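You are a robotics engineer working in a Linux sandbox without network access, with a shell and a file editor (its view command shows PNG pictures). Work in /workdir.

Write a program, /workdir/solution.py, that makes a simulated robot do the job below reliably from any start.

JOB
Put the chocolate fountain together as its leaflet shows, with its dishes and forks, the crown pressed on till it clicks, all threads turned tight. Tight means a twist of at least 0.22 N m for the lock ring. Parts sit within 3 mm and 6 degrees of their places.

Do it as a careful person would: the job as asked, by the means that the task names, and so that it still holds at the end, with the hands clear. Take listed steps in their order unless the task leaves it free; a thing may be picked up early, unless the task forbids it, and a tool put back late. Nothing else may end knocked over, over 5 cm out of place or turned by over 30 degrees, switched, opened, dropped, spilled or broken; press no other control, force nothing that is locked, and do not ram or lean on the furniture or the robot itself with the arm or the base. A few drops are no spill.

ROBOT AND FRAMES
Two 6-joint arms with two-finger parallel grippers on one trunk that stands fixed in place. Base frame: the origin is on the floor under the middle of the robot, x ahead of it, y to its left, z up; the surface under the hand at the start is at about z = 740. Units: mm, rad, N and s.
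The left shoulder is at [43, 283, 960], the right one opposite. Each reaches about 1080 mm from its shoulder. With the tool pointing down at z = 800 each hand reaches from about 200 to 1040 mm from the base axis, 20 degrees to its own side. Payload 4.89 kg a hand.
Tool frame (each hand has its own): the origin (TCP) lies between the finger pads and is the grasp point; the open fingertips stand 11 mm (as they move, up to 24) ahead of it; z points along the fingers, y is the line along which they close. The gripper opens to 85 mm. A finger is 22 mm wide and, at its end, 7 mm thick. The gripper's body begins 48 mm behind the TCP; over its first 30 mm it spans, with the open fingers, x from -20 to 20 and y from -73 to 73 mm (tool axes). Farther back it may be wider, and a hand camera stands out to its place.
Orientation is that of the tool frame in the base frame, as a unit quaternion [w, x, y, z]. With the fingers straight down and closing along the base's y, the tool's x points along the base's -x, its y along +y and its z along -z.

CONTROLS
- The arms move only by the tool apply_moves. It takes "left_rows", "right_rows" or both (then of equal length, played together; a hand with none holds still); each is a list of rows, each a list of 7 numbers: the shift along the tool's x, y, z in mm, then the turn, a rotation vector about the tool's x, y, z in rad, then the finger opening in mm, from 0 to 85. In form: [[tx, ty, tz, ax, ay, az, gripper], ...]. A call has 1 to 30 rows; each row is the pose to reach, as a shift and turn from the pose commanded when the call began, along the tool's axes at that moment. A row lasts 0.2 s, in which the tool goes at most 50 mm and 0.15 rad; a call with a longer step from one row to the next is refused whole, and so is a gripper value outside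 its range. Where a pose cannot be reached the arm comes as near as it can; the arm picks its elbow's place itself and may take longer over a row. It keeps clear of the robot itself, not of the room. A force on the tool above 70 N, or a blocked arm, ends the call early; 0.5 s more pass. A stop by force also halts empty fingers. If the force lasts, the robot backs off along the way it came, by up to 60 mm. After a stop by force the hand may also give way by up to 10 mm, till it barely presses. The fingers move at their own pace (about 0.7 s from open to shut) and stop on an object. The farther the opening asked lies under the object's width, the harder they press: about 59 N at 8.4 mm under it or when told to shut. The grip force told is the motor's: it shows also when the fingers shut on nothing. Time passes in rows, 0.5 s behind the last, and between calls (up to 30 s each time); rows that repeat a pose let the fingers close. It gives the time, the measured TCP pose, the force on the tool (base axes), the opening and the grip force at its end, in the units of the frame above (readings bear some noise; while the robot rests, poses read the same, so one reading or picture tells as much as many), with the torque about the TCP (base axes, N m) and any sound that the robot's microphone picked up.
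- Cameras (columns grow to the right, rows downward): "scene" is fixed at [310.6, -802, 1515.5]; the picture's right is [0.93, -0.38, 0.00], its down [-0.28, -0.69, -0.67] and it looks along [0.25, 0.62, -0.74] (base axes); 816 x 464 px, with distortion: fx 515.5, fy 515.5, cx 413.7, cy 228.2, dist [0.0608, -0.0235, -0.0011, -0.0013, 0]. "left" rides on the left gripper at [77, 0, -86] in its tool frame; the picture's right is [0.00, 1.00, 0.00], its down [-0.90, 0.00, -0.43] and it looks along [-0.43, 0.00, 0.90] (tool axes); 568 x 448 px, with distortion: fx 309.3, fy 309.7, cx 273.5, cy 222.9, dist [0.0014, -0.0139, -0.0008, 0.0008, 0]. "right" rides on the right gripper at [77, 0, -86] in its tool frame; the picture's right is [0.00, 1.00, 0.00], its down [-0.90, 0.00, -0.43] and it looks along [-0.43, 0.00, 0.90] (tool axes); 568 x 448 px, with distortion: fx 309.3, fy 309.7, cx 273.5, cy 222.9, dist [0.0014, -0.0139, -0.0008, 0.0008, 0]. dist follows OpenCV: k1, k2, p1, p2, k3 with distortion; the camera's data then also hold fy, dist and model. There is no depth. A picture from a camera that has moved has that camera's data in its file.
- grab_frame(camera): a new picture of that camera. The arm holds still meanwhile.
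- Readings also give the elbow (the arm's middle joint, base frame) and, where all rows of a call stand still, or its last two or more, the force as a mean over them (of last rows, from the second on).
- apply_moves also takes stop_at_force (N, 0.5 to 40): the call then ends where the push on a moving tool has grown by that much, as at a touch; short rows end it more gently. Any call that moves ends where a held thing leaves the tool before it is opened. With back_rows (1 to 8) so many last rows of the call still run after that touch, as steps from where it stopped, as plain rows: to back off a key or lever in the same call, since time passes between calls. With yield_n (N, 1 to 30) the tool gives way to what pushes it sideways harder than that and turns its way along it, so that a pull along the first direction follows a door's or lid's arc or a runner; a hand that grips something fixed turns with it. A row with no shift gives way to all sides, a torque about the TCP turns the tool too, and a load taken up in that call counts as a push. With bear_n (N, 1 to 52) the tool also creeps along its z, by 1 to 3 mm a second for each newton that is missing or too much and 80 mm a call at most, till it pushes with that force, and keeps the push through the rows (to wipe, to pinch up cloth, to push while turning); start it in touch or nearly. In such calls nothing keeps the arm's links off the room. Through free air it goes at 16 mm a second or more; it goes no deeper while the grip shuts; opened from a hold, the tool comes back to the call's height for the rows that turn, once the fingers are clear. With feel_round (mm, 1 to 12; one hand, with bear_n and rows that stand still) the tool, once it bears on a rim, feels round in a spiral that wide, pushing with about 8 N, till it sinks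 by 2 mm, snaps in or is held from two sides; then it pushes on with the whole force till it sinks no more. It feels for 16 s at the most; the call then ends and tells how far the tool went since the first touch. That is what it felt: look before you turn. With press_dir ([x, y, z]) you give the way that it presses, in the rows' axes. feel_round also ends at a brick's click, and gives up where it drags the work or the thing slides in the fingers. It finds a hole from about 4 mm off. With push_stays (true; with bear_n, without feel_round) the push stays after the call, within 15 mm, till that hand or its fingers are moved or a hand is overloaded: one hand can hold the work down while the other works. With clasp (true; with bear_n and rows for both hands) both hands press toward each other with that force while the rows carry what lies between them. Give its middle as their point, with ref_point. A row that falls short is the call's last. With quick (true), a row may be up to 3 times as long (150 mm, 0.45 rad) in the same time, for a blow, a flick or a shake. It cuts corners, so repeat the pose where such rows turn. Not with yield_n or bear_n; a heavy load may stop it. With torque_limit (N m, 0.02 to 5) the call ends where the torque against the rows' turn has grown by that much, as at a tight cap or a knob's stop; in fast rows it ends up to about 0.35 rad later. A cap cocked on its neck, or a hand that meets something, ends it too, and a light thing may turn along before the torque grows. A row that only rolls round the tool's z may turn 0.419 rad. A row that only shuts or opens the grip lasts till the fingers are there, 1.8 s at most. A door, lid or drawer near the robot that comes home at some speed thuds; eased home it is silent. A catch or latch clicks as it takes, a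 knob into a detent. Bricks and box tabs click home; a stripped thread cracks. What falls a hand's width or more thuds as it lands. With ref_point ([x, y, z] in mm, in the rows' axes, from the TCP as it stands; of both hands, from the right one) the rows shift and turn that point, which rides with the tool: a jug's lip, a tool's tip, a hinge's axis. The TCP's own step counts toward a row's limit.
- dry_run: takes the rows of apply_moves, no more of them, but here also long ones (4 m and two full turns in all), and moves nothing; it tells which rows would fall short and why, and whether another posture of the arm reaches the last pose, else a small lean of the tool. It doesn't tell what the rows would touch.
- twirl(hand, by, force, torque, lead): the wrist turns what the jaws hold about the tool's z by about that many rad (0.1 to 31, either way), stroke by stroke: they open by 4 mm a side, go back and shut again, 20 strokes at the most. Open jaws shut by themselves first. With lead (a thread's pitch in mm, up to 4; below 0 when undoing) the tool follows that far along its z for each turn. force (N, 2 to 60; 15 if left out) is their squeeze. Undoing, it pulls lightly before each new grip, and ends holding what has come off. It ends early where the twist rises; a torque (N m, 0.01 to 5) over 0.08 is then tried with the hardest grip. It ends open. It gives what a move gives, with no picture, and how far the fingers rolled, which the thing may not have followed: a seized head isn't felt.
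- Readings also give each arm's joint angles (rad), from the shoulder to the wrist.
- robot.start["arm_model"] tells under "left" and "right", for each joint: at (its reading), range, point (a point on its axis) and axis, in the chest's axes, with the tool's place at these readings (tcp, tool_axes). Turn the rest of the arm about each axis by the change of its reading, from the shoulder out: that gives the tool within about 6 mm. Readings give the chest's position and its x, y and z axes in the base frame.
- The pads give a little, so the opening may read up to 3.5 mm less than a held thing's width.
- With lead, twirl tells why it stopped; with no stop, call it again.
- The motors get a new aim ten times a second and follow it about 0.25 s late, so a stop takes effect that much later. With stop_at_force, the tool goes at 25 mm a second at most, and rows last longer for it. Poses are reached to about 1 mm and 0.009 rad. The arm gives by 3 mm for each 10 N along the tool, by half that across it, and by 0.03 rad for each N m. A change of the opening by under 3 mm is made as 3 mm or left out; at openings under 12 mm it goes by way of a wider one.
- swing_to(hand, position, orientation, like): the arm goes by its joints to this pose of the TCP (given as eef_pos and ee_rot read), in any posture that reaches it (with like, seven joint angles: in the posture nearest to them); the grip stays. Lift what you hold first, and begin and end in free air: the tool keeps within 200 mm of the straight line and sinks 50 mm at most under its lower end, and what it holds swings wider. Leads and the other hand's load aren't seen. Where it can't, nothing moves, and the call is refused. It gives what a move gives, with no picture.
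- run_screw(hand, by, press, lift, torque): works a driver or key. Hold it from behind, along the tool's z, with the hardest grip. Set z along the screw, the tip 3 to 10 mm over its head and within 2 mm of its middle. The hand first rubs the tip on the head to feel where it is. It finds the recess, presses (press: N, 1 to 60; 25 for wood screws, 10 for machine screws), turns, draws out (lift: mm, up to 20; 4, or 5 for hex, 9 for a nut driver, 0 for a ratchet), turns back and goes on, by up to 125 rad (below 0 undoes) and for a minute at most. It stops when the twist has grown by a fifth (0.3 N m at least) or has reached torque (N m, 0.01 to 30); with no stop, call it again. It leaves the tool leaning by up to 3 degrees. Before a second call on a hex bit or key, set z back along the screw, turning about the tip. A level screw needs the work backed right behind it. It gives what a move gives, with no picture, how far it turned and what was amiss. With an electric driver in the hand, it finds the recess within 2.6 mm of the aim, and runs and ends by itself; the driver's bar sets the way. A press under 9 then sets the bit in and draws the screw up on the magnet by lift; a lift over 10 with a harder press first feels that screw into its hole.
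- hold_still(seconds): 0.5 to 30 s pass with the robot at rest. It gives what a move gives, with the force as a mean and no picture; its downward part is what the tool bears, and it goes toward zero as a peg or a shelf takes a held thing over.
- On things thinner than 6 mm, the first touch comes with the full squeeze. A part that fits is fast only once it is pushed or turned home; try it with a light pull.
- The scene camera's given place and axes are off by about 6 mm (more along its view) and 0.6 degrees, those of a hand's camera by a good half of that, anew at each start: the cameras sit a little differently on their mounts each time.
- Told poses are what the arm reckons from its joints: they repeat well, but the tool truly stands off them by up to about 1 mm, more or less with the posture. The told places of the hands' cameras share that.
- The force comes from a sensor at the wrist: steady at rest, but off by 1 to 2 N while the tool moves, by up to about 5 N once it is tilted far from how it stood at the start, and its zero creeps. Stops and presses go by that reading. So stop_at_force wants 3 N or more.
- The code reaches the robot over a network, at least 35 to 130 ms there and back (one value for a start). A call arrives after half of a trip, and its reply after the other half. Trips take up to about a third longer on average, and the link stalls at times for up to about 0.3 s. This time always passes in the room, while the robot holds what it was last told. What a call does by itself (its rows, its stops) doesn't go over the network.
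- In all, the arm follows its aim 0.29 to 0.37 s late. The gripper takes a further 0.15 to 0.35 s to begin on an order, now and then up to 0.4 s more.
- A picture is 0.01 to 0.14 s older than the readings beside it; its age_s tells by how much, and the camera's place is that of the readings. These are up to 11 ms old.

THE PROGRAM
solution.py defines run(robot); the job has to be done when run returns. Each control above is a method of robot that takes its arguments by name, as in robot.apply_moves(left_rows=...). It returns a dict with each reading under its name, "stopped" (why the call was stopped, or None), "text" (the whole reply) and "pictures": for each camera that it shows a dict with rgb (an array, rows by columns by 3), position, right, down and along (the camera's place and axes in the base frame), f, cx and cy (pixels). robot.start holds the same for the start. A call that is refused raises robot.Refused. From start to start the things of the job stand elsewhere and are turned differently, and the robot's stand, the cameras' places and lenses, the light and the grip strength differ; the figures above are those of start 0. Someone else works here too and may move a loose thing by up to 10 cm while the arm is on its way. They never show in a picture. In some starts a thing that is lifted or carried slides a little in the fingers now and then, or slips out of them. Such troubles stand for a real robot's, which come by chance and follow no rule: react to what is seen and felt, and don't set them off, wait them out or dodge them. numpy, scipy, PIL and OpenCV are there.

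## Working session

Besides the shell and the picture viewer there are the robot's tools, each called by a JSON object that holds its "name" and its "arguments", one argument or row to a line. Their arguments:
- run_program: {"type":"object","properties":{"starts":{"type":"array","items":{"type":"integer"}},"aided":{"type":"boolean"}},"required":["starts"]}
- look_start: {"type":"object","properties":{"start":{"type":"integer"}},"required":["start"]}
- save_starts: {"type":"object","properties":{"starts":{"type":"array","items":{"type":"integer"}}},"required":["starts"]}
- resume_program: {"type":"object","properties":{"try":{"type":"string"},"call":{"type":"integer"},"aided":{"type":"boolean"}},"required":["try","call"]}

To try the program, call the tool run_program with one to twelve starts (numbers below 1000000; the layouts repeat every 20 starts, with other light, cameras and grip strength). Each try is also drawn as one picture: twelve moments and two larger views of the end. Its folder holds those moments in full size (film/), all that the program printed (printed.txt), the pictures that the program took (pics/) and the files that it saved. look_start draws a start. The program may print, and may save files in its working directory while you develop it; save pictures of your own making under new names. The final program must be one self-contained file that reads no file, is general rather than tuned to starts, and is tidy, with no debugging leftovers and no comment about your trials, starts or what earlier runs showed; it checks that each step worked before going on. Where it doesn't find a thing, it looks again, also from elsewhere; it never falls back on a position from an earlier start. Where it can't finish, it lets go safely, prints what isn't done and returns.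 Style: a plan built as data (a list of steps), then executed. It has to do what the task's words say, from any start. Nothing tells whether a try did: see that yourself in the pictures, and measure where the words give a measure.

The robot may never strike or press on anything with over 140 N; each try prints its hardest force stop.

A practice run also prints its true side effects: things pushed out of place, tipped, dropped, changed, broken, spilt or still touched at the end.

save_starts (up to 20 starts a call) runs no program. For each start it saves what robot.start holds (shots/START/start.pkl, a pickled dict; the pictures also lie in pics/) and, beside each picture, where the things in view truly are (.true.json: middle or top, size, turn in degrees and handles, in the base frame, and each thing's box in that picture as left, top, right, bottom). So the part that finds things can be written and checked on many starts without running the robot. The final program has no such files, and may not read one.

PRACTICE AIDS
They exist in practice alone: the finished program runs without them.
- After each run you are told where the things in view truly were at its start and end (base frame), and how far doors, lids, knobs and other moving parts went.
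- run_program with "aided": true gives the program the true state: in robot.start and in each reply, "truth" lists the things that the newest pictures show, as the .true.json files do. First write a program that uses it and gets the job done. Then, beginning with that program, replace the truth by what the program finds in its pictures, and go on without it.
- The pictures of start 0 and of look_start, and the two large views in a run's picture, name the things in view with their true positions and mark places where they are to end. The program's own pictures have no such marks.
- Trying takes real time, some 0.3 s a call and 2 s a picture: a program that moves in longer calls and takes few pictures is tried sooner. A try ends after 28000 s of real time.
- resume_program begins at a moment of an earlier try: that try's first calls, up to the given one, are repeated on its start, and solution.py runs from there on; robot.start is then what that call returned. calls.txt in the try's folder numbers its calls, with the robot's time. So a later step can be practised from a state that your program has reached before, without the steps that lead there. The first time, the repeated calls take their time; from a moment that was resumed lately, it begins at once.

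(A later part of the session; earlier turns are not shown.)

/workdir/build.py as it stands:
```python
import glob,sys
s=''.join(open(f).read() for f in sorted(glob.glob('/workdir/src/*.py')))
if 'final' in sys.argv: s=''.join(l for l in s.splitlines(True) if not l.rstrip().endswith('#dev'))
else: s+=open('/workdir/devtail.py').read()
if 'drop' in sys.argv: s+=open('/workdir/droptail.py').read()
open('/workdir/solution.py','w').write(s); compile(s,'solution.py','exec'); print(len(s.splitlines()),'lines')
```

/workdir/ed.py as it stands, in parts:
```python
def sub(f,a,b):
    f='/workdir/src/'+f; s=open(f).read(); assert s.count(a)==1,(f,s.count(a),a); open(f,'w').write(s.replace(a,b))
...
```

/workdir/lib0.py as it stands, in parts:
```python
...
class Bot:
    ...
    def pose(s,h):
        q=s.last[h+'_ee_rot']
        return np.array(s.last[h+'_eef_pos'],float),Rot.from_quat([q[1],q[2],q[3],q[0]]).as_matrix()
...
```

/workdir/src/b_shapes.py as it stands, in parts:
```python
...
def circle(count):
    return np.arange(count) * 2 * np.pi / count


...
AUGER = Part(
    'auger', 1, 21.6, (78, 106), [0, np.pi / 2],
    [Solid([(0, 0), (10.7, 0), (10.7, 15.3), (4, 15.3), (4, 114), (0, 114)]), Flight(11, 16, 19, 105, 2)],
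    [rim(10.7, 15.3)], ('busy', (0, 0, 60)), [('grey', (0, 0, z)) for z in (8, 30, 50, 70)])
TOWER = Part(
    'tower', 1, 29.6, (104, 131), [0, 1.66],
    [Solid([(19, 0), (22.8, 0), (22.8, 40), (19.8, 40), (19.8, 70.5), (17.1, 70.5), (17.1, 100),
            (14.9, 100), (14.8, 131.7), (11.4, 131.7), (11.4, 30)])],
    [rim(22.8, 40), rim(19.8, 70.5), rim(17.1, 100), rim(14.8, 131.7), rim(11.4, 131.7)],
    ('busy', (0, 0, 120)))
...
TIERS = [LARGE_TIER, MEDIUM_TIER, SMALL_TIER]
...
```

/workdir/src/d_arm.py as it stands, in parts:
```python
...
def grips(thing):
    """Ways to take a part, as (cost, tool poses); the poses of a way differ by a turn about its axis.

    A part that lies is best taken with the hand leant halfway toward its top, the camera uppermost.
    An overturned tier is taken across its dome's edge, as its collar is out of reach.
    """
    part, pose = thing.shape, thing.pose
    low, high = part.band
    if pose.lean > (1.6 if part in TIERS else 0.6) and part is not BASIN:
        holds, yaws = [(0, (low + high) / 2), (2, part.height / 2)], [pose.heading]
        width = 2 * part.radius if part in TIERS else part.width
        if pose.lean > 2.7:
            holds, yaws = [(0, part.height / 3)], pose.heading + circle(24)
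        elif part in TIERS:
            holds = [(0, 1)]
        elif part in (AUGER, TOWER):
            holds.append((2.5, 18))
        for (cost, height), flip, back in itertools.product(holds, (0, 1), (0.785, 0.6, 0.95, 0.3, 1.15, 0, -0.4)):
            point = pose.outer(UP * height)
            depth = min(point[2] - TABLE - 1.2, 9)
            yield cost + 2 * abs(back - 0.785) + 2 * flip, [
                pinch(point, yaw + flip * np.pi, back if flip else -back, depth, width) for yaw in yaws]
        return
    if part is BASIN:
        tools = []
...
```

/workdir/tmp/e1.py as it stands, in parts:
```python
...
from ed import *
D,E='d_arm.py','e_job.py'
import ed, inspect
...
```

```bash
cd /workdir && cat src/e_job.py | tail -n +341; cat src/b_shapes.py; cat tmp/tier3.py; cat resumetail.py
```

```text
        return best[1]

    def shove(self, things):
        """Pushes one of these parts, which the fingers can't get round, toward the open, if there is a way to."""
        best = (HARD, None)
        for thing, angle, aside in itertools.product(things, circle(12), (0, -4, 4)):
            line = Pose(thing.pose.outer(thing.shape.mark[1]) * [1, 1, 0], turn(UP * (thing.pose.heading + angle)))
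            hull = thing.pose.outer(thing.shape.hull)
            ahead, across, _ = line.inner(hull).T
            first = ahead[np.abs(across - aside) < 12].min(initial=0) - 22
            for arm, yaw in itertools.product(self.arms, (0, np.pi)):
                others = [obstacle for obstacle in self.obstacles(arm) if obstacle is not thing]
                tools = [line @ Pose([first + step, aside, TABLE + 3 + fingertip(0)], attitude(yaw))
                         for step in range(0, 81, 20)]
                room = [distance_to(others[1:], hull[::5] + line.R[:, 0] * step).min() for step in (20, 45, 70)]
                cost = crowding(min(room) + 3, 1.5) + 2 * crowding(room[-1], 15) - first / 100
                if cost < best[0] and tools[-1].p[0] > self.corners[0, 0] + 100:
                    cost += strain(arm, tools, 0, 0, others).max() + strain(arm, tools[:1], 90, 0, [*others, thing])[0]
                    best = min(best, (cost, (arm, tools[0], tools[-1])), key=lambda entry: entry[0])
        if best[1]:
            arm, start, end = best[1]
            note('shove', round(best[0], 2), arm.side, start.p, end.p)  #dev
            arm.opening = 0.0
            self.travel(arm, start + UP * 90)
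            arm.retreat = start + UP * 90
            if not arm.creep(start, 6):
                arm.retreat = None
                arm.creep(end, 8)
            arm.back_out(arm.aim + UP * 90)
            raise Setback(f'the {things[0].shape.name} had to be pushed into the open', end.p)

    def take(self, seat):
        """Picks up a part for the seat, or at least so that it can be set down better; gives the arm."""
        part = seat.part
        if not any(thing.shape is part for thing in self.loose):
            self.comb([part])
        things = [thing for thing in self.loose if thing.shape is part]
        choice = (self.choose(things, lambda *hold: self.onto_seat(*hold, seat)) or self.choose(things, self.onto_table)
                  or self.shove(things) or self.choose(things, self.onto_table, 2 * HARD))
        if not choice:
            raise Impasse(f'there is no way to take the {part.name}')
        arm, thing, way, index = choice

        def grasp():
            return list(grips(thing))[way][1][index]

        rise = UP * self.headroom(thing, grasp())
        arm.opening = self.gape(clamped(thing, grasp()))
        self.travel(arm, grasp() + rise)
        view = arm.look()
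        self.sight(thing, view)
        for other in self.review([view], thing.middle, 160):
            raise Setback(f'the {other.shape.name} is not where it was', thing.middle)
        arm.glide(grasp() + rise - UP * 12)
        arm.retreat = grasp() + rise
        arm.creep(grasp(), 6)
        if arm.tool.p[2] - grasp().p[2] > 3:
            raise Setback(f'the hand did not get down to the {part.name}', thing.middle)
        self.sight(thing, arm.look())
        width = span(clamped(thing, arm.tool))
        arm.set_fingers(width - 9)
        note('grip', arm.width, round(width, 1), arm.tool.p - grasp().p)  #dev
        for each in self.arms:
            each.clicked = False
        if not -min(3.5, width / 2) < arm.width - width < 4:
            raise Setback(f'the fingers did not get hold of the {part.name}', thing.middle)
        self.loose.remove(thing)
        arm.held = clamped(thing, arm.tool)
        arm.back_out(arm.aim + rise)
        return arm

    def lower(self, arm, seat):
        """Aims the held part at its seat and lets it down; tells whether it got there."""
        def tool(height):
            return carrying(arm.aim, arm.held, self.place_of(seat) + UP * height)

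        def seated():
            off = (arm.tool @ arm.held.pose).p - self.place_of(seat)
            note('down', off)  #dev
            return length(off[:2]) < 5 and -3.5 < off[2] < seat.proud + 3

        for _ in range(3):
            view = arm.look()
            self.sight_fountain(view, [self.sight_load(arm, view)])
            goal = tool(seat.entry + 10)
            off = length((goal.p - arm.aim.p)[:2]) + 60 * length(turn_vector(goal.R @ arm.aim.R.T))
            arm.glide(goal if off < 3 else tool(seat.entry + 20), step=10)
            if off < 3:
                break
        arm.retreat = tool(seat.entry + 25)
        if arm.creep(tool(-6)) and not seated() and seat.part is not FORK:
            arm.bear_down(10, feel_round=4)
            arm.creep(arm.aim + UP * (tool(-6).p[2] - arm.aim.p[2]))
        for angle in circle(4):
            if seat.part is FORK and not seated() and arm.tool.p[2] < tool(20).p[2]:
                aside = turn(UP * angle) @ [1.5, 0, 0]
                arm.glide(tool(arm.tool.p[2] - tool(0).p[2] + 4) + aside)
                arm.creep(tool(-6) + aside, 6)
        return seated()

    def let_go(self, arm):
        """Opens the fingers and gives the thing that they held, where it is now."""
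        load, arm.held = arm.held, None
        thing = Thing(load.shape, arm.tool @ load.pose)
        arm.set_fingers(max(self.gape(load), arm.width + 12))
        return thing

    def check(self, seat, views, proud=0.0):
        """Whether the pictures show the part on its seat, or no more than proud above it.

        The part is sought where the fingers left it and where it belongs, as it may have settled.
        """
        thing, place = self.fitted[seat], self.place_of(seat)
        covers = [other for other in self.fountain if other is not thing]
        height = np.clip(thing.pose.p[2] - place[2], 0, proud)
        found = []
        for pose in (thing.pose, Pose(place + UP * height, righting(thing.pose.axis) @ thing.pose.R)):
            guess = Thing(seat.part, pose)
            fit([guess], views, [1.5, 1.5, 1.5, 0.015, 0.015, 0 if seat.part.round else 0.3], covers=covers)
            found.append((match(guess, views, covers)[0], guess.pose))
        quality, pose = max(found, key=lambda entry: entry[0])
        seen, off = quality > (SURE if seat.part is FORK else SEEN), pose.p - place
        if seen:
            thing.pose = pose
        note('check', seat.part.name, [round(f[0], 2) for f in found], off, round(np.degrees(pose.lean), 1), show=(views[-1], [thing, *covers]), check=thing)  #dev
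        return seen and length(off[:2]) < 4 and -4 < off[2] < proud + 3.5 and pose.lean < 0.1

    def confirm(self, seat, views, proud=0.0):
        """Makes sure that a part is on its seat, with further pictures if these leave a doubt."""
        if not self.check(seat, views, proud):
            views = self.look_round(self.fitted[seat].middle, 260)
            fit(self.fountain, views, NUDGED)
            if not self.check(seat, views, proud):
                del self.fitted[seat]
                raise Setback(f'the {seat.part.name} is not on its seat', self.place_of(seat))

    def assemble(self, attempt, seat):
        """Sets a part on its seat, and before it any that has been knocked off its own."""
        if seat not in self.begun:
            self.begun.append(seat)
        for due in self.begun:
            if due not in self.fitted:
                self.fetch(due)

    def fetch(self, seat):
        """Takes a part from the table and sets it on its seat."""
        arm = self.take(seat)
        cost, tool = self.onto_seat(arm, arm.aim, arm.held, seat)
        if cost > HARD:
            raise Setback(f'the {seat.part.name} has to be set down and taken anew')
        self.travel(arm, tool + UP * (seat.entry + 25))
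        for _ in range(2):
            if self.lower(arm, seat):
                break
            arm.glide(arm.retreat, step=8)
        else:
            raise Setback(f'the {seat.part.name} does not go onto its seat')
        thing = self.fitted[seat] = self.let_go(arm)
        arm.back_out(arm.aim + UP * max(seat.entry + 25, self.headroom(thing, arm.aim)))
        self.confirm(seat, [arm.look()], seat.proud)

    def over(self, point, opening, rise):
        """Brings an arm, fingers down, to rise over the pose that has its fingertips at the point."""
        tools = [Pose(point + UP * fingertip(opening), attitude(yaw)) for yaw in (-0.6, 0, 0.6)]
        costs = [strain(arm, [tool + UP * 20 for tool in tools], rise, opening, self.obstacles(arm))
                 + length(arm.aim.p - point) / 500 for arm in self.arms]
        which, index = np.unravel_index(np.argmin(costs), np.shape(costs))
        arm = self.arms[which]
        arm.opening = opening
        self.travel(arm, tools[index] + UP * rise)
        self.sight_fountain(arm.look())
        return arm

    def tighten(self, attempt, seat, torque):
        """Turns the lock ring down its thread till the twist reaches torque."""
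        ring = self.fitted[seat]
        height = UP * (ring.pose.p[2] - self.place_of(seat)[2])
        arm = self.over(self.place_of(seat) + height + UP * 5, 66.0, 60)
        goal = Pose(self.place_of(seat) + height + UP * (4 + fingertip(RING.width)), arm.aim.R)
        arm.retreat = goal + UP * 60
        arm.glide(goal + UP * 30)
        arm.creep(goal)
        for _ in range(5):
            reply = self.robot.twirl(hand=arm.side, by=25, force=15, torque=torque, lead=2)
            arm.follow(reply, None)
            said(arm, reply, {'twirl': 1})  #dev
            if 'rose to the torque' in reply['text']:
                break
        tight = 'rose to the torque' in reply['text']
        ring.pose = Pose(self.place_of(seat))
        arm.back_out(arm.aim + UP * 60)
        view = arm.look()
        self.sight_fountain(view, swivel=0.75)
        if not (tight and self.check(seat, [view])):
            raise Setback('the lock ring is not tight')

    def press(self, attempt, seat):
        """Presses the crown down by its rim till it clicks."""
        arm = self.over(self.place_of(seat) + UP * CROWN.height, 34.0, 40)
        goal = Pose(self.place_of(seat) + UP * (CROWN.height + fingertip(34)), arm.aim.R)
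        arm.retreat = goal + UP * 40
        arm.glide(goal + UP * 15)
        arm.creep(goal - UP * 3, 5)
        for force in (25, 40, 52):
            if not self.clicked:
                arm.bear_down(force)
        arm.back_out(arm.retreat)
        if not self.clicked:
            raise Setback('the crown has not clicked')

    def look_over(self, attempt):
        """Looks at the fountain from both sides, and sets right what has left its seat."""
        self.assemble(attempt, self.begun[-1])
        views = []
        for side in (-1, 1):
            views.append(self.look_at(self.base.pose.outer([110 * side, 0, 100]), 300, views))
        for seat in self.begun:
            if match(self.fitted[seat], views, self.fountain)[1] > 0.4:
                self.confirm(seat, views)

    def put_down(self, arm):
        """Sets the held part down on a free spot or, failing that, where it came from; gives the place."""
        load = arm.held
        cost, spot = self.onto_table(arm, arm.aim, load)
        origin = load.source.pose @ load.pose.inverse()
        for goal in (spot, origin) if np.isfinite(cost) else (origin,):
            above = goal + UP * (self.headroom(Thing(load.shape, goal @ load.pose), goal) + 15)
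            note('put down', round(cost, 2), goal.p, attitude_angles(goal.R), round((goal @ arm.held.pose).lean, 2))  #dev
            try:
                self.travel(arm, above)
                break
            except Setback:
                if goal is origin or arm.lost_load():
                    raise
        arm.retreat = above
        arm.creep(goal - UP * 8, 5)
        thing = self.let_go(arm)
        arm.back_out(above)
        return thing.middle

    def free_hands(self):
        """Gets the hands empty and out into the open; gives the place where a part was set down."""
        place = None
        for arm in self.arms:
            if arm.lost_load():
                arm.held = None
            if arm.retreat:
                if not arm.held:
                    arm.set_fingers(max(arm.opening, arm.width + 12))
                arm.back_out(arm.retreat)
            if arm.held:
                place = self.put_down(arm)
        return place

    def recover(self, setback):
        """Frees the hands, and finds out how things stand now."""
        place = self.free_hands()
        place = setback.place if place is None else place
        if self.surveyed and place is not None:
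            for seat, thing in list(self.fitted.items())[-1:]:
                if length((place - thing.middle)[:2]) < 150 and seat.part in (AUGER, TOWER):
                    self.confirm(seat, [self.look_at(thing.middle, 260)])
            self.hunt(place)

    def withdraw(self, attempt):
        """Draws both hands back, to where they overlook the table."""
        self.free_hands()
        for arm in self.arms:
            self.park(arm, Pose([340, 330 * arm.sign, 1180], attitude(-0.7 * arm.sign, 0.25)))


# ---------------------------------------------------------------- the plan

RING_SEAT = Seat(RING, (0, 0, 65), entry=43, proud=9)
CROWN_SEAT = Seat(CROWN, (0, 0, 200.5), entry=12, proud=2.5)

PLAN = [
    ('find the base and the parts', Job.survey),
    *((f'dish {n} into its well', Job.assemble, Seat(DISH, (*well, 16), entry=75))
      for n, well in enumerate(WELLS, 1)),
    ('basin over the boss', Job.assemble, Seat(BASIN, (0, 0, 62), entry=46)),
    ('lock ring onto the boss', Job.assemble, RING_SEAT),
    ('lock ring turned tight', Job.tighten, RING_SEAT, 0.32),
    ('auger onto the drive pin', Job.assemble, Seat(AUGER, (0, 0, 94), entry=14)),
    ('tower over the auger', Job.assemble, Seat(TOWER, (0, 0, 79), entry=129)),
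    ('large tier onto the tower', Job.assemble, Seat(LARGE_TIER, (0, 0, 101), entry=110)),
    ('medium tier onto the tower', Job.assemble, Seat(MEDIUM_TIER, (0, 0, 133), entry=78)),
    ('small tier onto the tower', Job.assemble, Seat(SMALL_TIER, (0, 0, 163), entry=48)),
    ('crown onto the tower', Job.assemble, CROWN_SEAT),
    ('crown pressed till it clicks', Job.press, CROWN_SEAT),
    *((f'fork {n} into its holder', Job.assemble, Seat(FORK, (*hole, 28), entry=56))
      for n, hole in enumerate(HOLES, 1)),
    ('all looked over', Job.look_over),
    ('hands clear', Job.withdraw),
]


def carry_out(job, action, arguments=(), attempts=10):
    """Does one step, trying again after setbacks; gives the reason if it can't be done."""
    trouble = None
    for attempt in range(attempts):
        try:
            if trouble and action is not Job.withdraw:
                job.recover(trouble)
            action(job, attempt, *arguments)
            return None
        except Impasse as reason:
            return reason
        except Setback as setback:
            trouble = setback
        except job.robot.Refused as refusal:
            trouble = Setback(f'a call was refused: {refusal}')
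        print(f'  {trouble}')
    return trouble


def run(robot):
    job = Job(robot)
    watch(job)  #dev
    for index, (name, action, *arguments) in enumerate(PLAN):
        reason = carry_out(job, action, arguments)
        if reason:
            carry_out(job, Job.withdraw)
            print(f'Stopped: {reason}. Not done: ' + '; '.join(step[0] for step in PLAN[index:-1]))
            return
        print(f'done: {name}')
# ---------------------------------------------------------------- the things of the job

class Part(Shape):
    """A kind of loose part, with its axis along z and its foot at z = 0.

    width: what lies between the pads that hold it; band: the heights that the pads may cover;
    tilts: the leans of its axis in which it can rest on the table, the usual one first.
    """

    def __init__(self, name, count, width, band, tilts, *looks):
        super().__init__(*looks)
        self.name, self.count, self.width, self.band, self.tilts = name, count, width, band, tilts
        self.round = not any(isinstance(solid, Flight) for solid in self.solids)

    def rests(self, tilts):
        """Poses on a table at z = 0, with the mark over the origin."""
        for tilt in tilts:
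            tipped = turn([0, tilt, 0])
            origin = -tipped @ self.mark[1] * [1, 1, 0] - UP * (self.hull @ tipped[2]).min()
            headings = 1 + int(np.sin(tilt) * (12 + 1.5 * self.reach))
            spins = 1 if self.round else 10 if headings == 1 else 3
            for heading, spin in itertools.product(circle(headings), circle(spins)):
                yield Pose(R=turn(UP * heading)) @ Pose(origin, tipped @ turn(UP * spin))


def circle(count):
    return np.arange(count) * 2 * np.pi / count


def post(radius, low, high):
    return [(0, low), (radius, low), (radius, high), (0, high)]


def ring_of(tint, radius, z):
    return [(tint, (radius * np.cos(a), radius * np.sin(a), z)) for a in circle(4)]


def tier(name, dome, inner, tilts):
    """A dome, given from its edge inward, with a collar 12 mm high on top."""
    outer, foot = dome[-1]
    top = foot + 12
    under = [(r - 2.5, max(z - 2.5, 0)) for r, z in reversed(dome[:-2])]
    solid = Solid(dome + [(outer, top), (inner, top), (inner, foot - 2)] + under)
    return Part(name, 1, 2 * outer, (foot + 2, top), tilts, [solid],
                [rim(*dome[0]), rim(outer, top), rim(inner, top)], ('busy', (0, 0, top)))


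WELLS = [(-83, -68.2), (83, -68.2)]
HOLES = [(-94, 80), (-94, 38), (94, 80), (94, 38)]
HOLDERS = [(-93.9, 59), (93.9, 59)]

BASE = Shape(
    [Solid(post(31.5, 2.4, 22.9), core=(86, 70)),
     Solid([(0, 23), (66, 23), (63.1, 58.3), (58, 62), (0, 62)]),
     Solid(post(14.9, 62, 92.8)),
     Solid(post(3.2, 93, 106.5)),
     *(Solid(post(11.6, 23, 83.1), at, (0, 23.1)) for at in HOLDERS)],
    [*(rim(22.9, 22.3, at) for at in WELLS),
     *(rim(11.6, z, at, (0, 23.1)) for at in HOLDERS for z in (23, 83.1))],
    ('red', (*HOLDERS[0], 80)),
    [*(('red', (*at, 80)) for at in 2 * HOLDERS), *ring_of('dark', 92, 23)])
LEAFLET = Shape(
    [Wedge(420, 297, np.radians(60), 240)], [], ('white', (5, 0, 8)),
    [('white', (s / 2, y, s * 0.866)) for s in (6, 100, 200, 290) for y in (0, -204, 204)])
DISH = Part(
    'dish', 2, 56, (14, 35), [0, np.pi / 2, np.pi],
    [Solid([(0, 0), (22, 0), (22, 8), (27.6, 12), (28, 35), (24.7, 35), (24.7, 14), (19, 10), (0, 10)])],
    [rim(28, 35), rim(24.7, 35), rim(22, 0)], ('busy', (0, 0, 35)))
BASIN = Part(
    'basin', 1, 3.2, (13, 31), [0],
    [Solid([(15.7, 0), (63, 0), (76.5, 31.5), (73, 31.5), (61.3, 3), (15.7, 3)])],
    [rim(76.5, 31.5), rim(72.2, 30.3), rim(61.3, 3.3), rim(15.7, 3)], ('busy', (0, 0, 3)))
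RING = Part(
    'lock ring', 1, 51, (3, 14), [0],
    [Solid([(16.3, 0), (25.7, 0.5), (25.5, 13.4), (15.2, 13.4), (15, 1.3)])], [rim(15.2, 13.4)],
    ('dark', (0, 0, 7)), ring_of('dark', 20, 14))
AUGER = Part(
    'auger', 1, 21.6, (78, 106), [0, np.pi / 2],
    [Solid([(0, 0), (10.7, 0), (10.7, 15.3), (4, 15.3), (4, 114), (0, 114)]), Flight(11, 16, 19, 105, 2)],
    [rim(10.7, 15.3)], ('busy', (0, 0, 60)), [('grey', (0, 0, z)) for z in (8, 30, 50, 70)])
TOWER = Part(
    'tower', 1, 29.6, (104, 131), [0, 1.66],
    [Solid([(19, 0), (22.8, 0), (22.8, 40), (19.8, 40), (19.8, 70.5), (17.1, 70.5), (17.1, 100),
            (14.9, 100), (14.8, 131.7), (11.4, 131.7), (11.4, 30)])],
    [rim(22.8, 40), rim(19.8, 70.5), rim(17.1, 100), rim(14.8, 131.7), rim(11.4, 131.7)],
    ('busy', (0, 0, 120)))
LARGE_TIER = tier('large tier', [(56.9, 0), (50, 8.5), (40, 17), (30, 21.5), (23.7, 22)], 19.9, [0])
MEDIUM_TIER = tier('medium tier', [(46.9, 0), (41, 7.5), (33, 15), (25, 19.5), (21.1, 20)], 17.2, [0])
SMALL_TIER = tier('small tier', [(37, 0), (33, 6.5), (27, 13.5), (21.5, 17.5), (18.8, 18)], 14.9, [0, 2.12, np.pi])
CROWN = Part(
    'crown', 1, 47.6, (12, 32), [0, 1.39, np.pi],
    [Solid([(15, 0), (19.5, 0), (19.5, 18.6), (23.7, 24.8), (21.1, 24.8), (11.8, 15), (11.8, 10), (15, 10)])],
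    [rim(23.7, 24.8), rim(11.8, 15)], ('red', (0, 0, 20)), ring_of('red', 18, 21))
FORK = Part(
    'fork', 4, 12.4, (94, 114), [np.pi / 2],
    [Solid([(0, 0), (1.3, 18), (1.3, 41), (3, 47), (3, 56), (6.3, 56), (6.3, 129.5), (4.8, 132), (0, 132)])],
    [rim(6.3, 56, spacing=1), rim(4.8, 132, spacing=1)],
    ('orange', (0, 0, 94)),
    [*(('orange', (0, 0, z)) for z in (60, 82, 106, 128)), *(('gleam', (0, 0, z)) for z in (10, 30, 50)),
     *(('grey', spot) for spot in ((0, -16, 94), (0, 16, 94), (0, 0, 143)))])
TIERS = [LARGE_TIER, MEDIUM_TIER, SMALL_TIER]
PARTS = [DISH, BASIN, RING, AUGER, TOWER, *TIERS, CROWN, FORK]


import sys; sys.path.insert(0,'/workdir')
from rep import *
import io,contextlib
from multiprocessing import Pool
class Fake: start=pickle.load(open(sorted(glob.glob('/workdir/shots/*/start.pkl'))[0],'rb'))
def one(a):
    d,part,tilt,k=a; part=KIND[part]; rng=np.random.default_rng(k)
    r=Run(d); n=[e['n'] for e in r.log if e['held'] and e['held'][0]==part.name][-1]
    T=r.things(n); j=[t.shape for t in T].index(LEAFLET)
    job=Job(Fake); job.base=T[0]; job.fitted=dict(enumerate(T[1:j])); job.leaflets=[t for t in T if t.shape is LEAFLET]; job.loose=[t for t in T[j:] if t.shape is not LEAFLET]
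    job.corners[:,0]=330,min(t.pose.p[0] for t in job.leaflets)+195; job.surveyed=True
    seat=[s[2] for s in PLAN if s[1] is Job.assemble and s[2].part is part][0]
    rests=list(part.rests([tilt]))
    while True:
        a=rng.uniform(0,6.28); p=job.base.pose.p+rng.uniform(140,300)*np.array([np.cos(a),np.sin(a),0])
        t=Thing(part,rests[rng.integers(len(rests))]+p)
        if p[0]>400 and distance_to(job.things,t.pose.outer(part.hull)).min()>1: break
    job.loose.append(t); o=io.StringIO()
    with contextlib.redirect_stdout(o):
        job.choose([t],lambda *h: job.onto_seat(*h,seat),14); job.choose([t],job.onto_table,14)
    return f'{d[-3:]} {part.name} {tilt:.2f} at {t.middle[:2].round()} head {t.pose.heading:.1f} | '+' | '.join(' '.join(l.split()[1:3])+' '+l[l.rfind('['):] for l in o.getvalue().splitlines())
J=[(d,p,t,k+10*i) for p,t in (('small tier',2.12),('small tier',np.pi)) for i,d in enumerate(('047_start320','047_start321','047_start325','044_start384')) for k in range(3)]
with Pool(2) as p:
    for o in p.imap(one,J): print(o)
# usage: python3 resumetail.py RUN PICTURE_NUMBER x y  -> appends a run() that restores the map of that moment
import sys,pickle,glob,numpy as np
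d=glob.glob('/workdir/runs/*'+sys.argv[1])[-1]; n=int(sys.argv[2]); L=pickle.load(open(d+'/log.pkl','rb'))
tl=lambda x:[np.asarray(a).tolist() for a in x]
M={s:[(tl(e['told']),tl(e['mount'])) for e in L if e['side']==s][-1] for s in('left','right')}
T=[(k,*tl((p,R))) for k,p,R in L[n-1]['things']]
open('/workdir/solution.py','a').write(f'''

def run(robot):
    start = dict(robot.hold_still(seconds=0.5))
    start['pictures'] = {{s: robot.grab_frame(camera=s)['pictures'][s] for s in ('left', 'right')}}
    robot.start = start
    job = Job(robot); watch(job); _D['keep'] = True
    P = lambda p, R: Pose(p, np.array(R))
    for arm in job.arms:
        told, pose = {M!r}[arm.side]; arm.mount.told, arm.mount.pose = P(*told), P(*pose)
    kind = {{p.name: p for p in PARTS}}; kind.update(base=BASE, leaflet=LEAFLET)
    things = [Thing(kind[k], P(p, R)) for k, p, R in {T!r}]
    k = [t.shape for t in things].index(LEAFLET)
    job.base, job.leaflets = things[0], [t for t in things if t.shape is LEAFLET]
    job.loose = [t for t in things[k:] if t.shape is not LEAFLET]
    steps = [i for i, s in enumerate(PLAN) if s[1] is Job.assemble]
    job.begun = [PLAN[i][2] for i in steps[:k - 1]]; job.fitted = dict(zip(job.begun, things[1:k]))
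    job.corners[:, 0] = 330, min(t.pose.p[0] for t in job.leaflets) + 195; job.surveyed = True
    job.recover(Setback('', np.array([{sys.argv[3]}, {sys.argv[4]}, 760.0])))
    for name, action, *arguments in PLAN[steps[k - 1]:steps[k - 1] + {sys.argv[5]}]:
        reason = carry_out(job, action, arguments)
        print(name, reason)
        if reason: break
    carry_out(job, Job.withdraw)
''')
```

```bash
cd /workdir && python3 - <<'E'
from ed import *
sub('d_arm.py','''        holds, yaws = [(0, (low + high) / 2), (2, part.height / 2)], [pose.heading]
        width = 2 * part.radius if part in TIERS else part.width
        if pose.lean > 2.7:
            holds, yaws = [(0, part.height / 3)], pose.heading + circle(24)
        elif part in TIERS:
            holds = [(0, 1)]
        elif part in (AUGER, TOWER):
''','''        holds, width = [(0, (low + high) / 2), (2, part.height / 2)], part.width
        yaws = pose.heading + circle(24 if pose.lean > 2.7 else 1)
        if part in TIERS:
            holds, width = [(0, 1)], 2 * part.radius
        elif pose.lean > 2.7:
            holds = [(0, part.height / 3)]
        elif part in (AUGER, TOWER):
''')
E
cat ed.py; sed -n 305,330p src/d_arm.py; python3 build.py; time python3 tmp/tier3.py
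```

```text
def sub(f,a,b):
    f='/workdir/src/'+f; s=open(f).read(); assert s.count(a)==1,(f,s.count(a),a); open(f,'w').write(s.replace(a,b))
def between(f,a,z,b):
    "replace from a up to (not including) z"
    f='/workdir/src/'+f; s=open(f).read(); assert s.count(a)==1,(f,s.count(a),a); i=s.index(a); j=s.index(z,i+1) if z else len(s); open(f,'w').write(s[:i]+b+s[j:])

def grips(thing):
    """Ways to take a part, as (cost, tool poses); the poses of a way differ by a turn about its axis.

    A part that lies is best taken with the hand leant halfway toward its top, the camera uppermost.
    An overturned tier is taken across its dome's edge, as its collar is out of reach.
    """
    part, pose = thing.shape, thing.pose
    low, high = part.band
    if pose.lean > (1.6 if part in TIERS else 0.6) and part is not BASIN:
        holds, width = [(0, (low + high) / 2), (2, part.height / 2)], part.width
        yaws = pose.heading + circle(24 if pose.lean > 2.7 else 1)
        if part in TIERS:
            holds, width = [(0, 1)], 2 * part.radius
        elif pose.lean > 2.7:
            holds = [(0, part.height / 3)]
        elif part in (AUGER, TOWER):
            holds.append((2.5, 18))
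        for (cost, height), flip, back in itertools.product(holds, (0, 1), (0.785, 0.6, 0.95, 0.3, 1.15, 0, -0.4)):
            point = pose.outer(UP * height)
            depth = min(point[2] - TABLE - 1.2, 9)
            yield cost + 2 * abs(back - 0.785) + 2 * flip, [
                pinch(point, yaw + flip * np.pi, back if flip else -back, depth, width) for yaw in yaws]
        return
    if part is BASIN:
        tools = []
1911 lines
320 small tier 2.12 at [ 598. -136.] head 1.9 | 14 4 | 4.35 right [ 1.9 -0.   0. ]
320 small tier 2.12 at [410.  -9.] head 0.2 | 0.57 right [ 0.2 -0.9 -0. ] | 2.2 right [ 0.2 -0.8 -0. ]
320 small tier 2.12 at [711. 195.] head 2.5 | 1.32 left [ 2.5 -0.9  0. ] | 2.7 left [ 2.5 -0.8  0. ]
321 small tier 2.12 at [776. -51.] head -1.3 | 10.24 right [-1.3 -0.9  0. ] | 12.02 right [-1.3 -0.9  0. ]
321 small tier 2.12 at [776. 149.] head -2.6 | 14 4 | 2.68 left [-2.6 -0.8  0. ]
321 small tier 2.12 at [599. 272.] head 0.3 | 0.6 left [ 0.3 -0.9  0. ] | 2.17 left [ 0.3 -0.8  0. ]
325 small tier 2.12 at [488. 326.] head -0.7 | 0.68 left [-0.7 -0.9  0. ] | 2.16 left [-0.7 -0.8 -0. ]
325 small tier 2.12 at [745. 247.] head -1.8 | 14 4 | 2.59 left [-1.8 -0.6 -0. ]
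325 small tier 2.12 at [412. 240.] head -0.4 | 14 4 | 3.79 left [-0.4 -0.   0. ]
384 small tier 2.12 at [622. 264.] head 2.4 | 1.0 left [ 2.4 -0.9  0. ] | 2.36 left [ 2.4 -0.8 -0. ]
384 small tier 2.12 at [774.  28.] head 1.0 | 1.29 left [ 1. -1.  0.] | 2.29 left [ 1.  -0.8 -0. ]
384 small tier 2.12 at [729. 254.] head 2.6 | 1.35 left [ 2.6 -0.9  0. ] | 2.68 left [ 2.6 -0.8  0. ]
320 small tier 3.14 at [ 594. -124.] head 0.0 | 14 4 | 2.32 right [-1.8 -0.8  0. ]
320 small tier 3.14 at [422.  -6.] head 0.0 | 14 4 | 2.2 left [-0.5 -0.8  0. ]
320 small tier 3.14 at [700. 202.] head 0.0 | 14 4 | 2.2 left [ 0.8 -0.8  0. ]
321 small tier 3.14 at [779. -64.] head 0.0 | 14 4 | 2.4 right [-1.  -0.8  0. ]
321 small tier 3.14 at [765. 143.] head 0.0 | 14 4 | 2.23 left [ 1.  -0.8 -0. ]
321 small tier 3.14 at [612. 276.] head 0.0 | 14 4 | 2.18 left [ 0.  -0.8  0. ]
325 small tier 3.14 at [498. 317.] head 0.0 | 14 4 | 2.17 left [ 0.  -0.8  0. ]
325 small tier 3.14 at [499. -42.] head 0.0 | 14 4 | 2.23 right [-0.8 -0.8 -0. ]
325 small tier 3.14 at [746. 236.] head 0.0 | 14 4 | 2.2 left [ 1.  -0.8 -0. ]
384 small tier 3.14 at [613. 273.] head 0.0 | 14 4 | 2.17 left [ 0.  -0.8  0. ]
384 small tier 3.14 at [ 493. -126.] head 0.0 | 14 4 | 2.17 right [-0.3 -0.8  0. ]
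384 small tier 3.14 at [718. 261.] head 0.0 | 14 4 | 2.19 left [ 1.  -0.8 -0. ]
real	1m0.648s
user	1m35.530s
sys	0m0.634s
```

```bash
cd /workdir && python3 build.py && python3 resumetail.py 044_start312 57 847 -5 1
```

```text
1911 lines
```

{"name": "resume_program", "arguments": {
  "try": "044_start312",
  "call": 182,
  "aided": true
}}

```text
start 312: the program ran to its end; ended at 1015 s after 122 calls; force stops 0; side effects: none; picture: runs/050_start312/film.png
truly, at the start (base frame, mm): fountain base middle [688.0, 32.0, 794.0], turned -80.0 degrees; dip dish middle [634.0, -479.0, 757.0], turned 97.0 degrees; dip dish middle [701.0, -393.0, 757.0], turned 25.0 degrees; steel basin middle [720.0, 272.0, 756.0], turned -89.0 degrees; plastic auger middle [856.0, 191.0, 797.0], turned -87.0 degrees; steel tower middle [844.0, 254.0, 806.0], turned -106.0 degrees; large tier middle [964.0, 271.0, 757.0], turned -21.0 degrees; medium tier middle [812.0, -413.0, 756.0], turned -16.0 degrees; small tier middle [876.0, -8.0, 755.0], turned 78.0 degrees; dipping fork middle [627.0, -250.0, 746.0], turned 172.0 degrees; dipping fork middle [669.0, -244.0, 746.0], turned -179.0 degrees; dipping fork middle [845.0, -141.0, 746.0], turned 175.0 degrees; dipping fork middle [731.0, -232.0, 746.0], turned 165.0 degrees; lock ring middle [557.0, -157.0, 747.0], turned -129.0 degrees; fountain crown middle [972.0, -367.0, 752.0], turned -158.0 degrees; candle cup middle [628.0, 383.0, 753.0], turned 0.0 degrees
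truly, at the end (base frame, mm): fountain base middle [688.0, 32.0, 794.0], turned -80.0 degrees; dip dish middle [635.0, -62.0, 773.0], turned 127.0 degrees; dip dish middle [606.0, 102.0, 773.0], turned 10.0 degrees; steel basin middle [687.0, 32.0, 818.0], turned -90.0 degrees; plastic auger middle [687.0, 32.0, 891.0], turned -88.0 degrees; steel tower middle [688.0, 32.0, 885.0], turned -152.0 degrees; large tier middle [688.0, 32.0, 858.0], turned -23.0 degrees; medium tier middle [688.0, 32.0, 889.0], turned 49.0 degrees; small tier middle [687.0, 32.0, 918.0], turned 100.0 degrees; dipping fork middle [627.0, -250.0, 746.0], turned 172.0 degrees; dipping fork middle [669.0, -244.0, 746.0], turned -179.0 degrees; dipping fork middle [845.0, -141.0, 746.0], turned 175.0 degrees; dipping fork middle [731.0, -232.0, 746.0], turned 165.0 degrees; lock ring middle [688.0, 32.0, 812.0], turned -139.0 degrees; fountain crown middle [972.0, -367.0, 752.0], turned -158.0 degrees
  the small tier has to be set down and taken anew
  the small tier slipped out of the fingers
small tier onto the tower None
```

```bash
cd /workdir && python3 build.py final && cp solution.py tmp/solution_final_051.py && rm -rf tmp/src_051 && cp -r src tmp/src_051 && grep -n "#dev\|note(\|said(\|shot(\|watch(\|truth\|open(\|pickle" solution.py; python3 -m pyflakes solution.py 2>&1 | head; awk 'length>120' solution.py | wc -l; sed -n 1,310p solution.py
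```

```text
1847 lines
python3.13: No module named pyflakes
0
"""Puts the chocolate fountain together as its leaflet shows.

The parts are found by matching models of their edges to the pictures of the hand cameras, which
are first calibrated on the fountain's base. Grasps and paths are chosen by reach and clearance.
The job itself is the list PLAN at the end of the file. Units: mm, rad, N.
"""
import copy
import itertools
from dataclasses import dataclass

import cv2
import numpy as np
from scipy.spatial import cKDTree
from scipy.spatial.transform import Rotation

TABLE = 740.0
UP = np.array([0.0, 0.0, 1.0])
FAR = 40.0  # distances are only told apart up to this


# ---------------------------------------------------------------- geometry

def turn(vector):
    return Rotation.from_rotvec(vector).as_matrix()


def turn_vector(matrix):
    return Rotation.from_matrix(matrix).as_rotvec()


def length(vectors):
    return np.linalg.norm(vectors, axis=-1)


def unit(vectors):
    return vectors / (length(vectors)[..., None] + 1e-12)


def wrap(angle):
    return (angle + np.pi) % (2 * np.pi) - np.pi


def attitude(yaw, pitch=0.0, roll=0.0):
    """Tool axes with the fingers down, then leant toward the heading yaw by pitch."""
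    return turn(UP * yaw) @ turn([roll, -pitch, 0]) @ np.diag([-1.0, 1.0, -1.0])


class Pose:
    """A frame: its origin p and its axes as the columns of R."""

    def __init__(self, p=(0, 0, 0), R=None):
        self.p = np.array(p, float)
        self.R = np.eye(3) if R is None else R

    def __matmul__(self, other):
        return Pose(self.outer(other.p), self.R @ other.R)

    def __add__(self, shift):
        return Pose(self.p + shift, self.R)

    def __sub__(self, shift):
        return Pose(self.p - shift, self.R)

    @property
    def axis(self):
        return self.R[:, 2]

    @property
    def lean(self):
        return np.arccos(np.clip(self.R[2, 2], -1, 1))

    @property
    def heading(self):
        return np.arctan2(self.R[1, 2], self.R[0, 2])

    def inverse(self):
        return Pose(-self.R.T @ self.p, self.R.T)

    def outer(self, points):
        return np.asarray(points) @ self.R.T + self.p

    def inner(self, points):
        return (np.asarray(points) - self.p) @ self.R


def outline(radius, core=(0, 0), spacing=3.0):
    """Points round a rounded rectangle (a circle if core is nil), with their outward normals."""
    count = int(np.ceil(max(radius, 5) * np.pi / 2 / spacing))
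    angles = (np.arange(4 * count) + 0.5) * np.pi / 2 / count
    normals = [np.c_[np.cos(angles), np.sin(angles)]]
    centres = [np.sign(normals[0]) * core]
    for across, side in itertools.product((0, 1), (-1, 1)):
        count = int(2 * core[1 - across] / spacing)
        normal, along = np.eye(2)[across] * side, np.eye(2)[1 - across]
        steps = ((np.arange(count) + 0.5) * 2 / max(count, 1) - 1)[:, None]
        normals.append(np.tile(normal, (count, 1)))
        centres.append((normal + along * steps) * core)
    return np.vstack(centres) + radius * np.vstack(normals), np.vstack(normals)


def rim(radius, z, at=(0, 0), core=(0, 0), spacing=3.0):
    """A level edge, as rows of point and tangent."""
    points, normals = outline(radius, core, spacing)
    ones = np.ones(len(points))
    return np.c_[points + at, z * ones, -normals[:, 1], normals[:, 0], 0 * ones]


def line(start, end, spacing=3.0):
    """A straight edge, as rows of point and tangent."""
    start, span = np.array(start, float), np.subtract(end, start, dtype=float)
    count = int(np.ceil(length(span) / spacing))
    points = start + span * (np.arange(count)[:, None] + 0.5) / count
    return np.c_[points, np.tile(unit(span), (count, 1))]


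class Solid:
    """An anticlockwise profile [(r, z), ...] swept round the z axis or round a rectangle."""

    CELL = 0.25

    def __init__(self, profile, at=(0, 0), core=(0, 0)):
        self.at, self.core = np.array(at, float), np.array(core, float)
        self.starts = np.array(profile, float)
        self.spans = np.roll(self.starts, -1, 0) - self.starts
        self.normals = unit(self.spans[:, ::-1] * [1, -1])
        self.low = self.starts[:, 1].min() - FAR
        self.table = self._distance_table()
        self.edges, self.faces = self._mesh()

    def _surface(self):
        """Indices of the profile's sides, less the one that lies on the axis."""
        return np.flatnonzero((self.starts[:, 0] > 0) | (self.spans[:, 0] != 0))

    def _distance_table(self):
        r_end, z_end = self.starts.max(0) + FAR
        grid = np.stack(np.meshgrid(np.arange(0, r_end, self.CELL),
                                    np.arange(self.low, z_end, self.CELL), indexing='ij'), -1)
        distance, inside = np.full(grid.shape[:2], FAR), np.zeros(grid.shape[:2], bool)
        for i in self._surface():
            offset, span = grid - self.starts[i], self.spans[i]
            share = np.clip(offset @ span / (span @ span), 0, 1)
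            distance = np.minimum(distance, length(offset - share[..., None] * span))
            if span[1]:
                level = (offset[..., 1] + 1e-6) / span[1]
                inside ^= (level >= 0) & (level < 1) & (offset[..., 0] < level * span[0])
        return np.where(inside, -distance, distance).astype(np.float32)

    def _mesh(self):
        """Edges that may form the silhouette, and the normals of the faces on their two sides."""
        def raised(directions, normal):
            return np.c_[directions * normal[0], np.full(len(directions), normal[1])]

        angles = (np.arange(64) + 0.5) * np.pi / 32
        before, here, after = (np.c_[np.cos(angles + a), np.sin(angles + a)]
                               for a in (-np.pi / 64, 0, np.pi / 64))
        edges, faces = [], []
        for i in self._surface():
            (r, z), normal = self.starts[i], self.normals[i]
            if r > 0:
                outward = outline(r, self.core)[1]
                edges.append(rim(r, z, self.at, self.core))
                faces.append(np.c_[raised(outward, self.normals[i - 1]), raised(outward, normal)])
            if normal[0]:
                for r, z, dr, dz in line(self.starts[i], self.starts[i] + self.spans[i]):
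                    xy = self.at + np.sign(here) * self.core + r * here
                    edges.append(np.c_[xy, np.full(64, z), raised(here, (dr, dz))])
                    faces.append(np.c_[raised(before, normal), raised(after, normal)])
        return np.vstack(edges), np.vstack(faces)

    def silhouette(self, eye):
        sight = eye - self.edges[:, :3]
        first = np.einsum('ij,ij->i', self.faces[:, :3], sight)
        second = np.einsum('ij,ij->i', self.faces[:, 3:], sight)
        return self.edges[first * second < 0]

    def distance(self, points):
        xy = np.maximum(np.abs(points[..., :2] - self.at) - self.core, 0)
        rows = np.hypot(xy[..., 0], xy[..., 1]) / self.CELL + 0.5
        columns = (points[..., 2] - self.low) / self.CELL + 0.5
        return self.table[np.minimum(rows, len(self.table) - 1).astype(int),
                          np.clip(columns, 0, self.table.shape[1] - 1).astype(int)]


class Flight:
    """The auger's right-handed screw blade."""

    def __init__(self, radius, lead, low, high, thickness):
        self.radius, self.lead, self.low, self.high = radius, lead, low, high
        self.thickness = thickness
        angles = np.arange(0, (high - low) / lead * 2 * np.pi, 0.27)
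        rise = lead / (2 * np.pi)
        points = np.c_[radius * np.cos(angles), radius * np.sin(angles), low + rise * angles]
        self.edges = np.c_[points, unit(np.gradient(points, axis=0))]

    def silhouette(self, eye):
        return self.edges

    def distance(self, points):
        x, y, z = np.moveaxis(points, -1, 0)
        phase = wrap((z - self.low) / self.lead * 2 * np.pi - np.arctan2(y, x))
        return np.max([np.abs(phase) * self.lead / (2 * np.pi) - self.thickness / 2,
                       np.hypot(x, y) - self.radius, self.low - z, z - self.high], 0)


class Wedge:
    """The leaflet, leaning back along x from its foot, with the room that its stand takes."""

    def __init__(self, width, height, slope, depth):
        self.width, self.depth = width, depth
        self.rise = np.array([np.cos(slope), 0, np.sin(slope)])
        self.top = height * self.rise
        side = np.array([0, width / 2, 0])
        corners = [-side, side, side + self.top, self.top - side]
        self.edges = np.vstack([line(corners[i - 1], corners[i], 10) for i in range(4)])

    def silhouette(self, eye):
        return self.edges

    def distance(self, points):
        x, y, z = np.moveaxis(points, -1, 0)
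        return np.max([z * self.rise[0] - x * self.rise[2], np.abs(y) - self.width / 2,
                       z - self.top[2], x - self.depth], 0)


class Shape:
    """What a thing looks like: solids, further edges on them, and spots of a telling tint.

    The mark is a spot near which its tint always shows; it rules out most places at a glance.
    """

    def __init__(self, solids, edges, mark, spots=()):
        self.solids, self.mark, self.spots = solids, mark, spots
        self.edges = np.vstack([np.zeros((0, 6)), *edges])
        self.hull = np.vstack([solid.edges[:, :3] for solid in solids])
        self.radius = length(self.hull[:, :2]).max()
        self.height = self.hull[:, 2].max()
        self.middle = UP * self.height / 2
        self.reach = length(self.hull - self.middle).max()
        self._sketches = {}

    def distance(self, points):
        return np.min([solid.distance(points) for solid in self.solids], 0)

    def edges_from(self, eye):
        """The edges that an eye at this place sees, in the shape's own frame."""
        edges = np.vstack([self.edges] + [solid.silhouette(eye) for solid in self.solids])
        edges = edges[length(np.cross(edges[:, 3:], unit(eye - edges[:, :3]))) > 0.3]
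        return edges[unhidden(edges[:, :3], eye, self.distance)]

    def sketch_from(self, eye):
        """A few of those edges, remembered for each rough direction of view."""
        key = tuple(np.round(unit(eye - self.middle) * 7).astype(int))
        if key not in self._sketches:
            edges = self.edges_from(self.middle + unit(np.array(key, float)) * max(400, 4 * self.radius))
            self._sketches[key] = edges[np.linspace(0, len(edges) - 1, 90).astype(int)] \
                if len(edges) > 90 else edges
        return self._sketches[key]


def free_run(points, rays, ends, distance):
    """How far each ray from its point runs before it meets something; inf if it gets to its end."""
    travelled, hit = np.ones(len(points)), np.zeros(len(points), bool)
    active = np.arange(len(points))
    for _ in range(40):
        if not len(active):
            break
        gap = distance(points[active] + rays[active] * travelled[active, None])
        hit[active[gap < -0.4]] = True
        active, gap = active[gap >= -0.4], gap[gap >= -0.4]
        travelled[active] += np.maximum(gap, 1.0)
        active = active[travelled[active] < ends[active]]
    return np.where(hit, travelled, np.inf)


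def unhidden(points, eye, distance):
    """Which points have a free line of sight to the eye."""
    return np.isinf(free_run(points, unit(eye - points), np.minimum(length(eye - points), 300), distance))


@dataclass(eq=False)
class Thing:
    """A shape at a pose."""
    shape: Shape
    pose: Pose
    source: object = None

    @property
    def middle(self):
        return self.pose.outer(self.shape.middle)

    def distance(self, points):
        local = self.pose.inner(points)
        result = np.full(local.shape[:-1], FAR)
        near = (np.abs(local - self.shape.middle)
                < np.array([self.shape.radius, self.shape.radius, self.shape.middle[2]]) + FAR).all(-1)
        result[near] = self.shape.distance(local[near])
        return result


def distance_to(things, points):
    return np.min([np.full(points.shape[:-1], FAR)] + [thing.distance(points) for thing in things], 0)


# ---------------------------------------------------------------- the things of the job

class Part(Shape):
    """A kind of loose part, with its axis along z and its foot at z = 0.

    width: what lies between the pads that hold it; band: the heights that the pads may cover;
    tilts: the leans of its axis in which it can rest on the table, the usual one first.
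```

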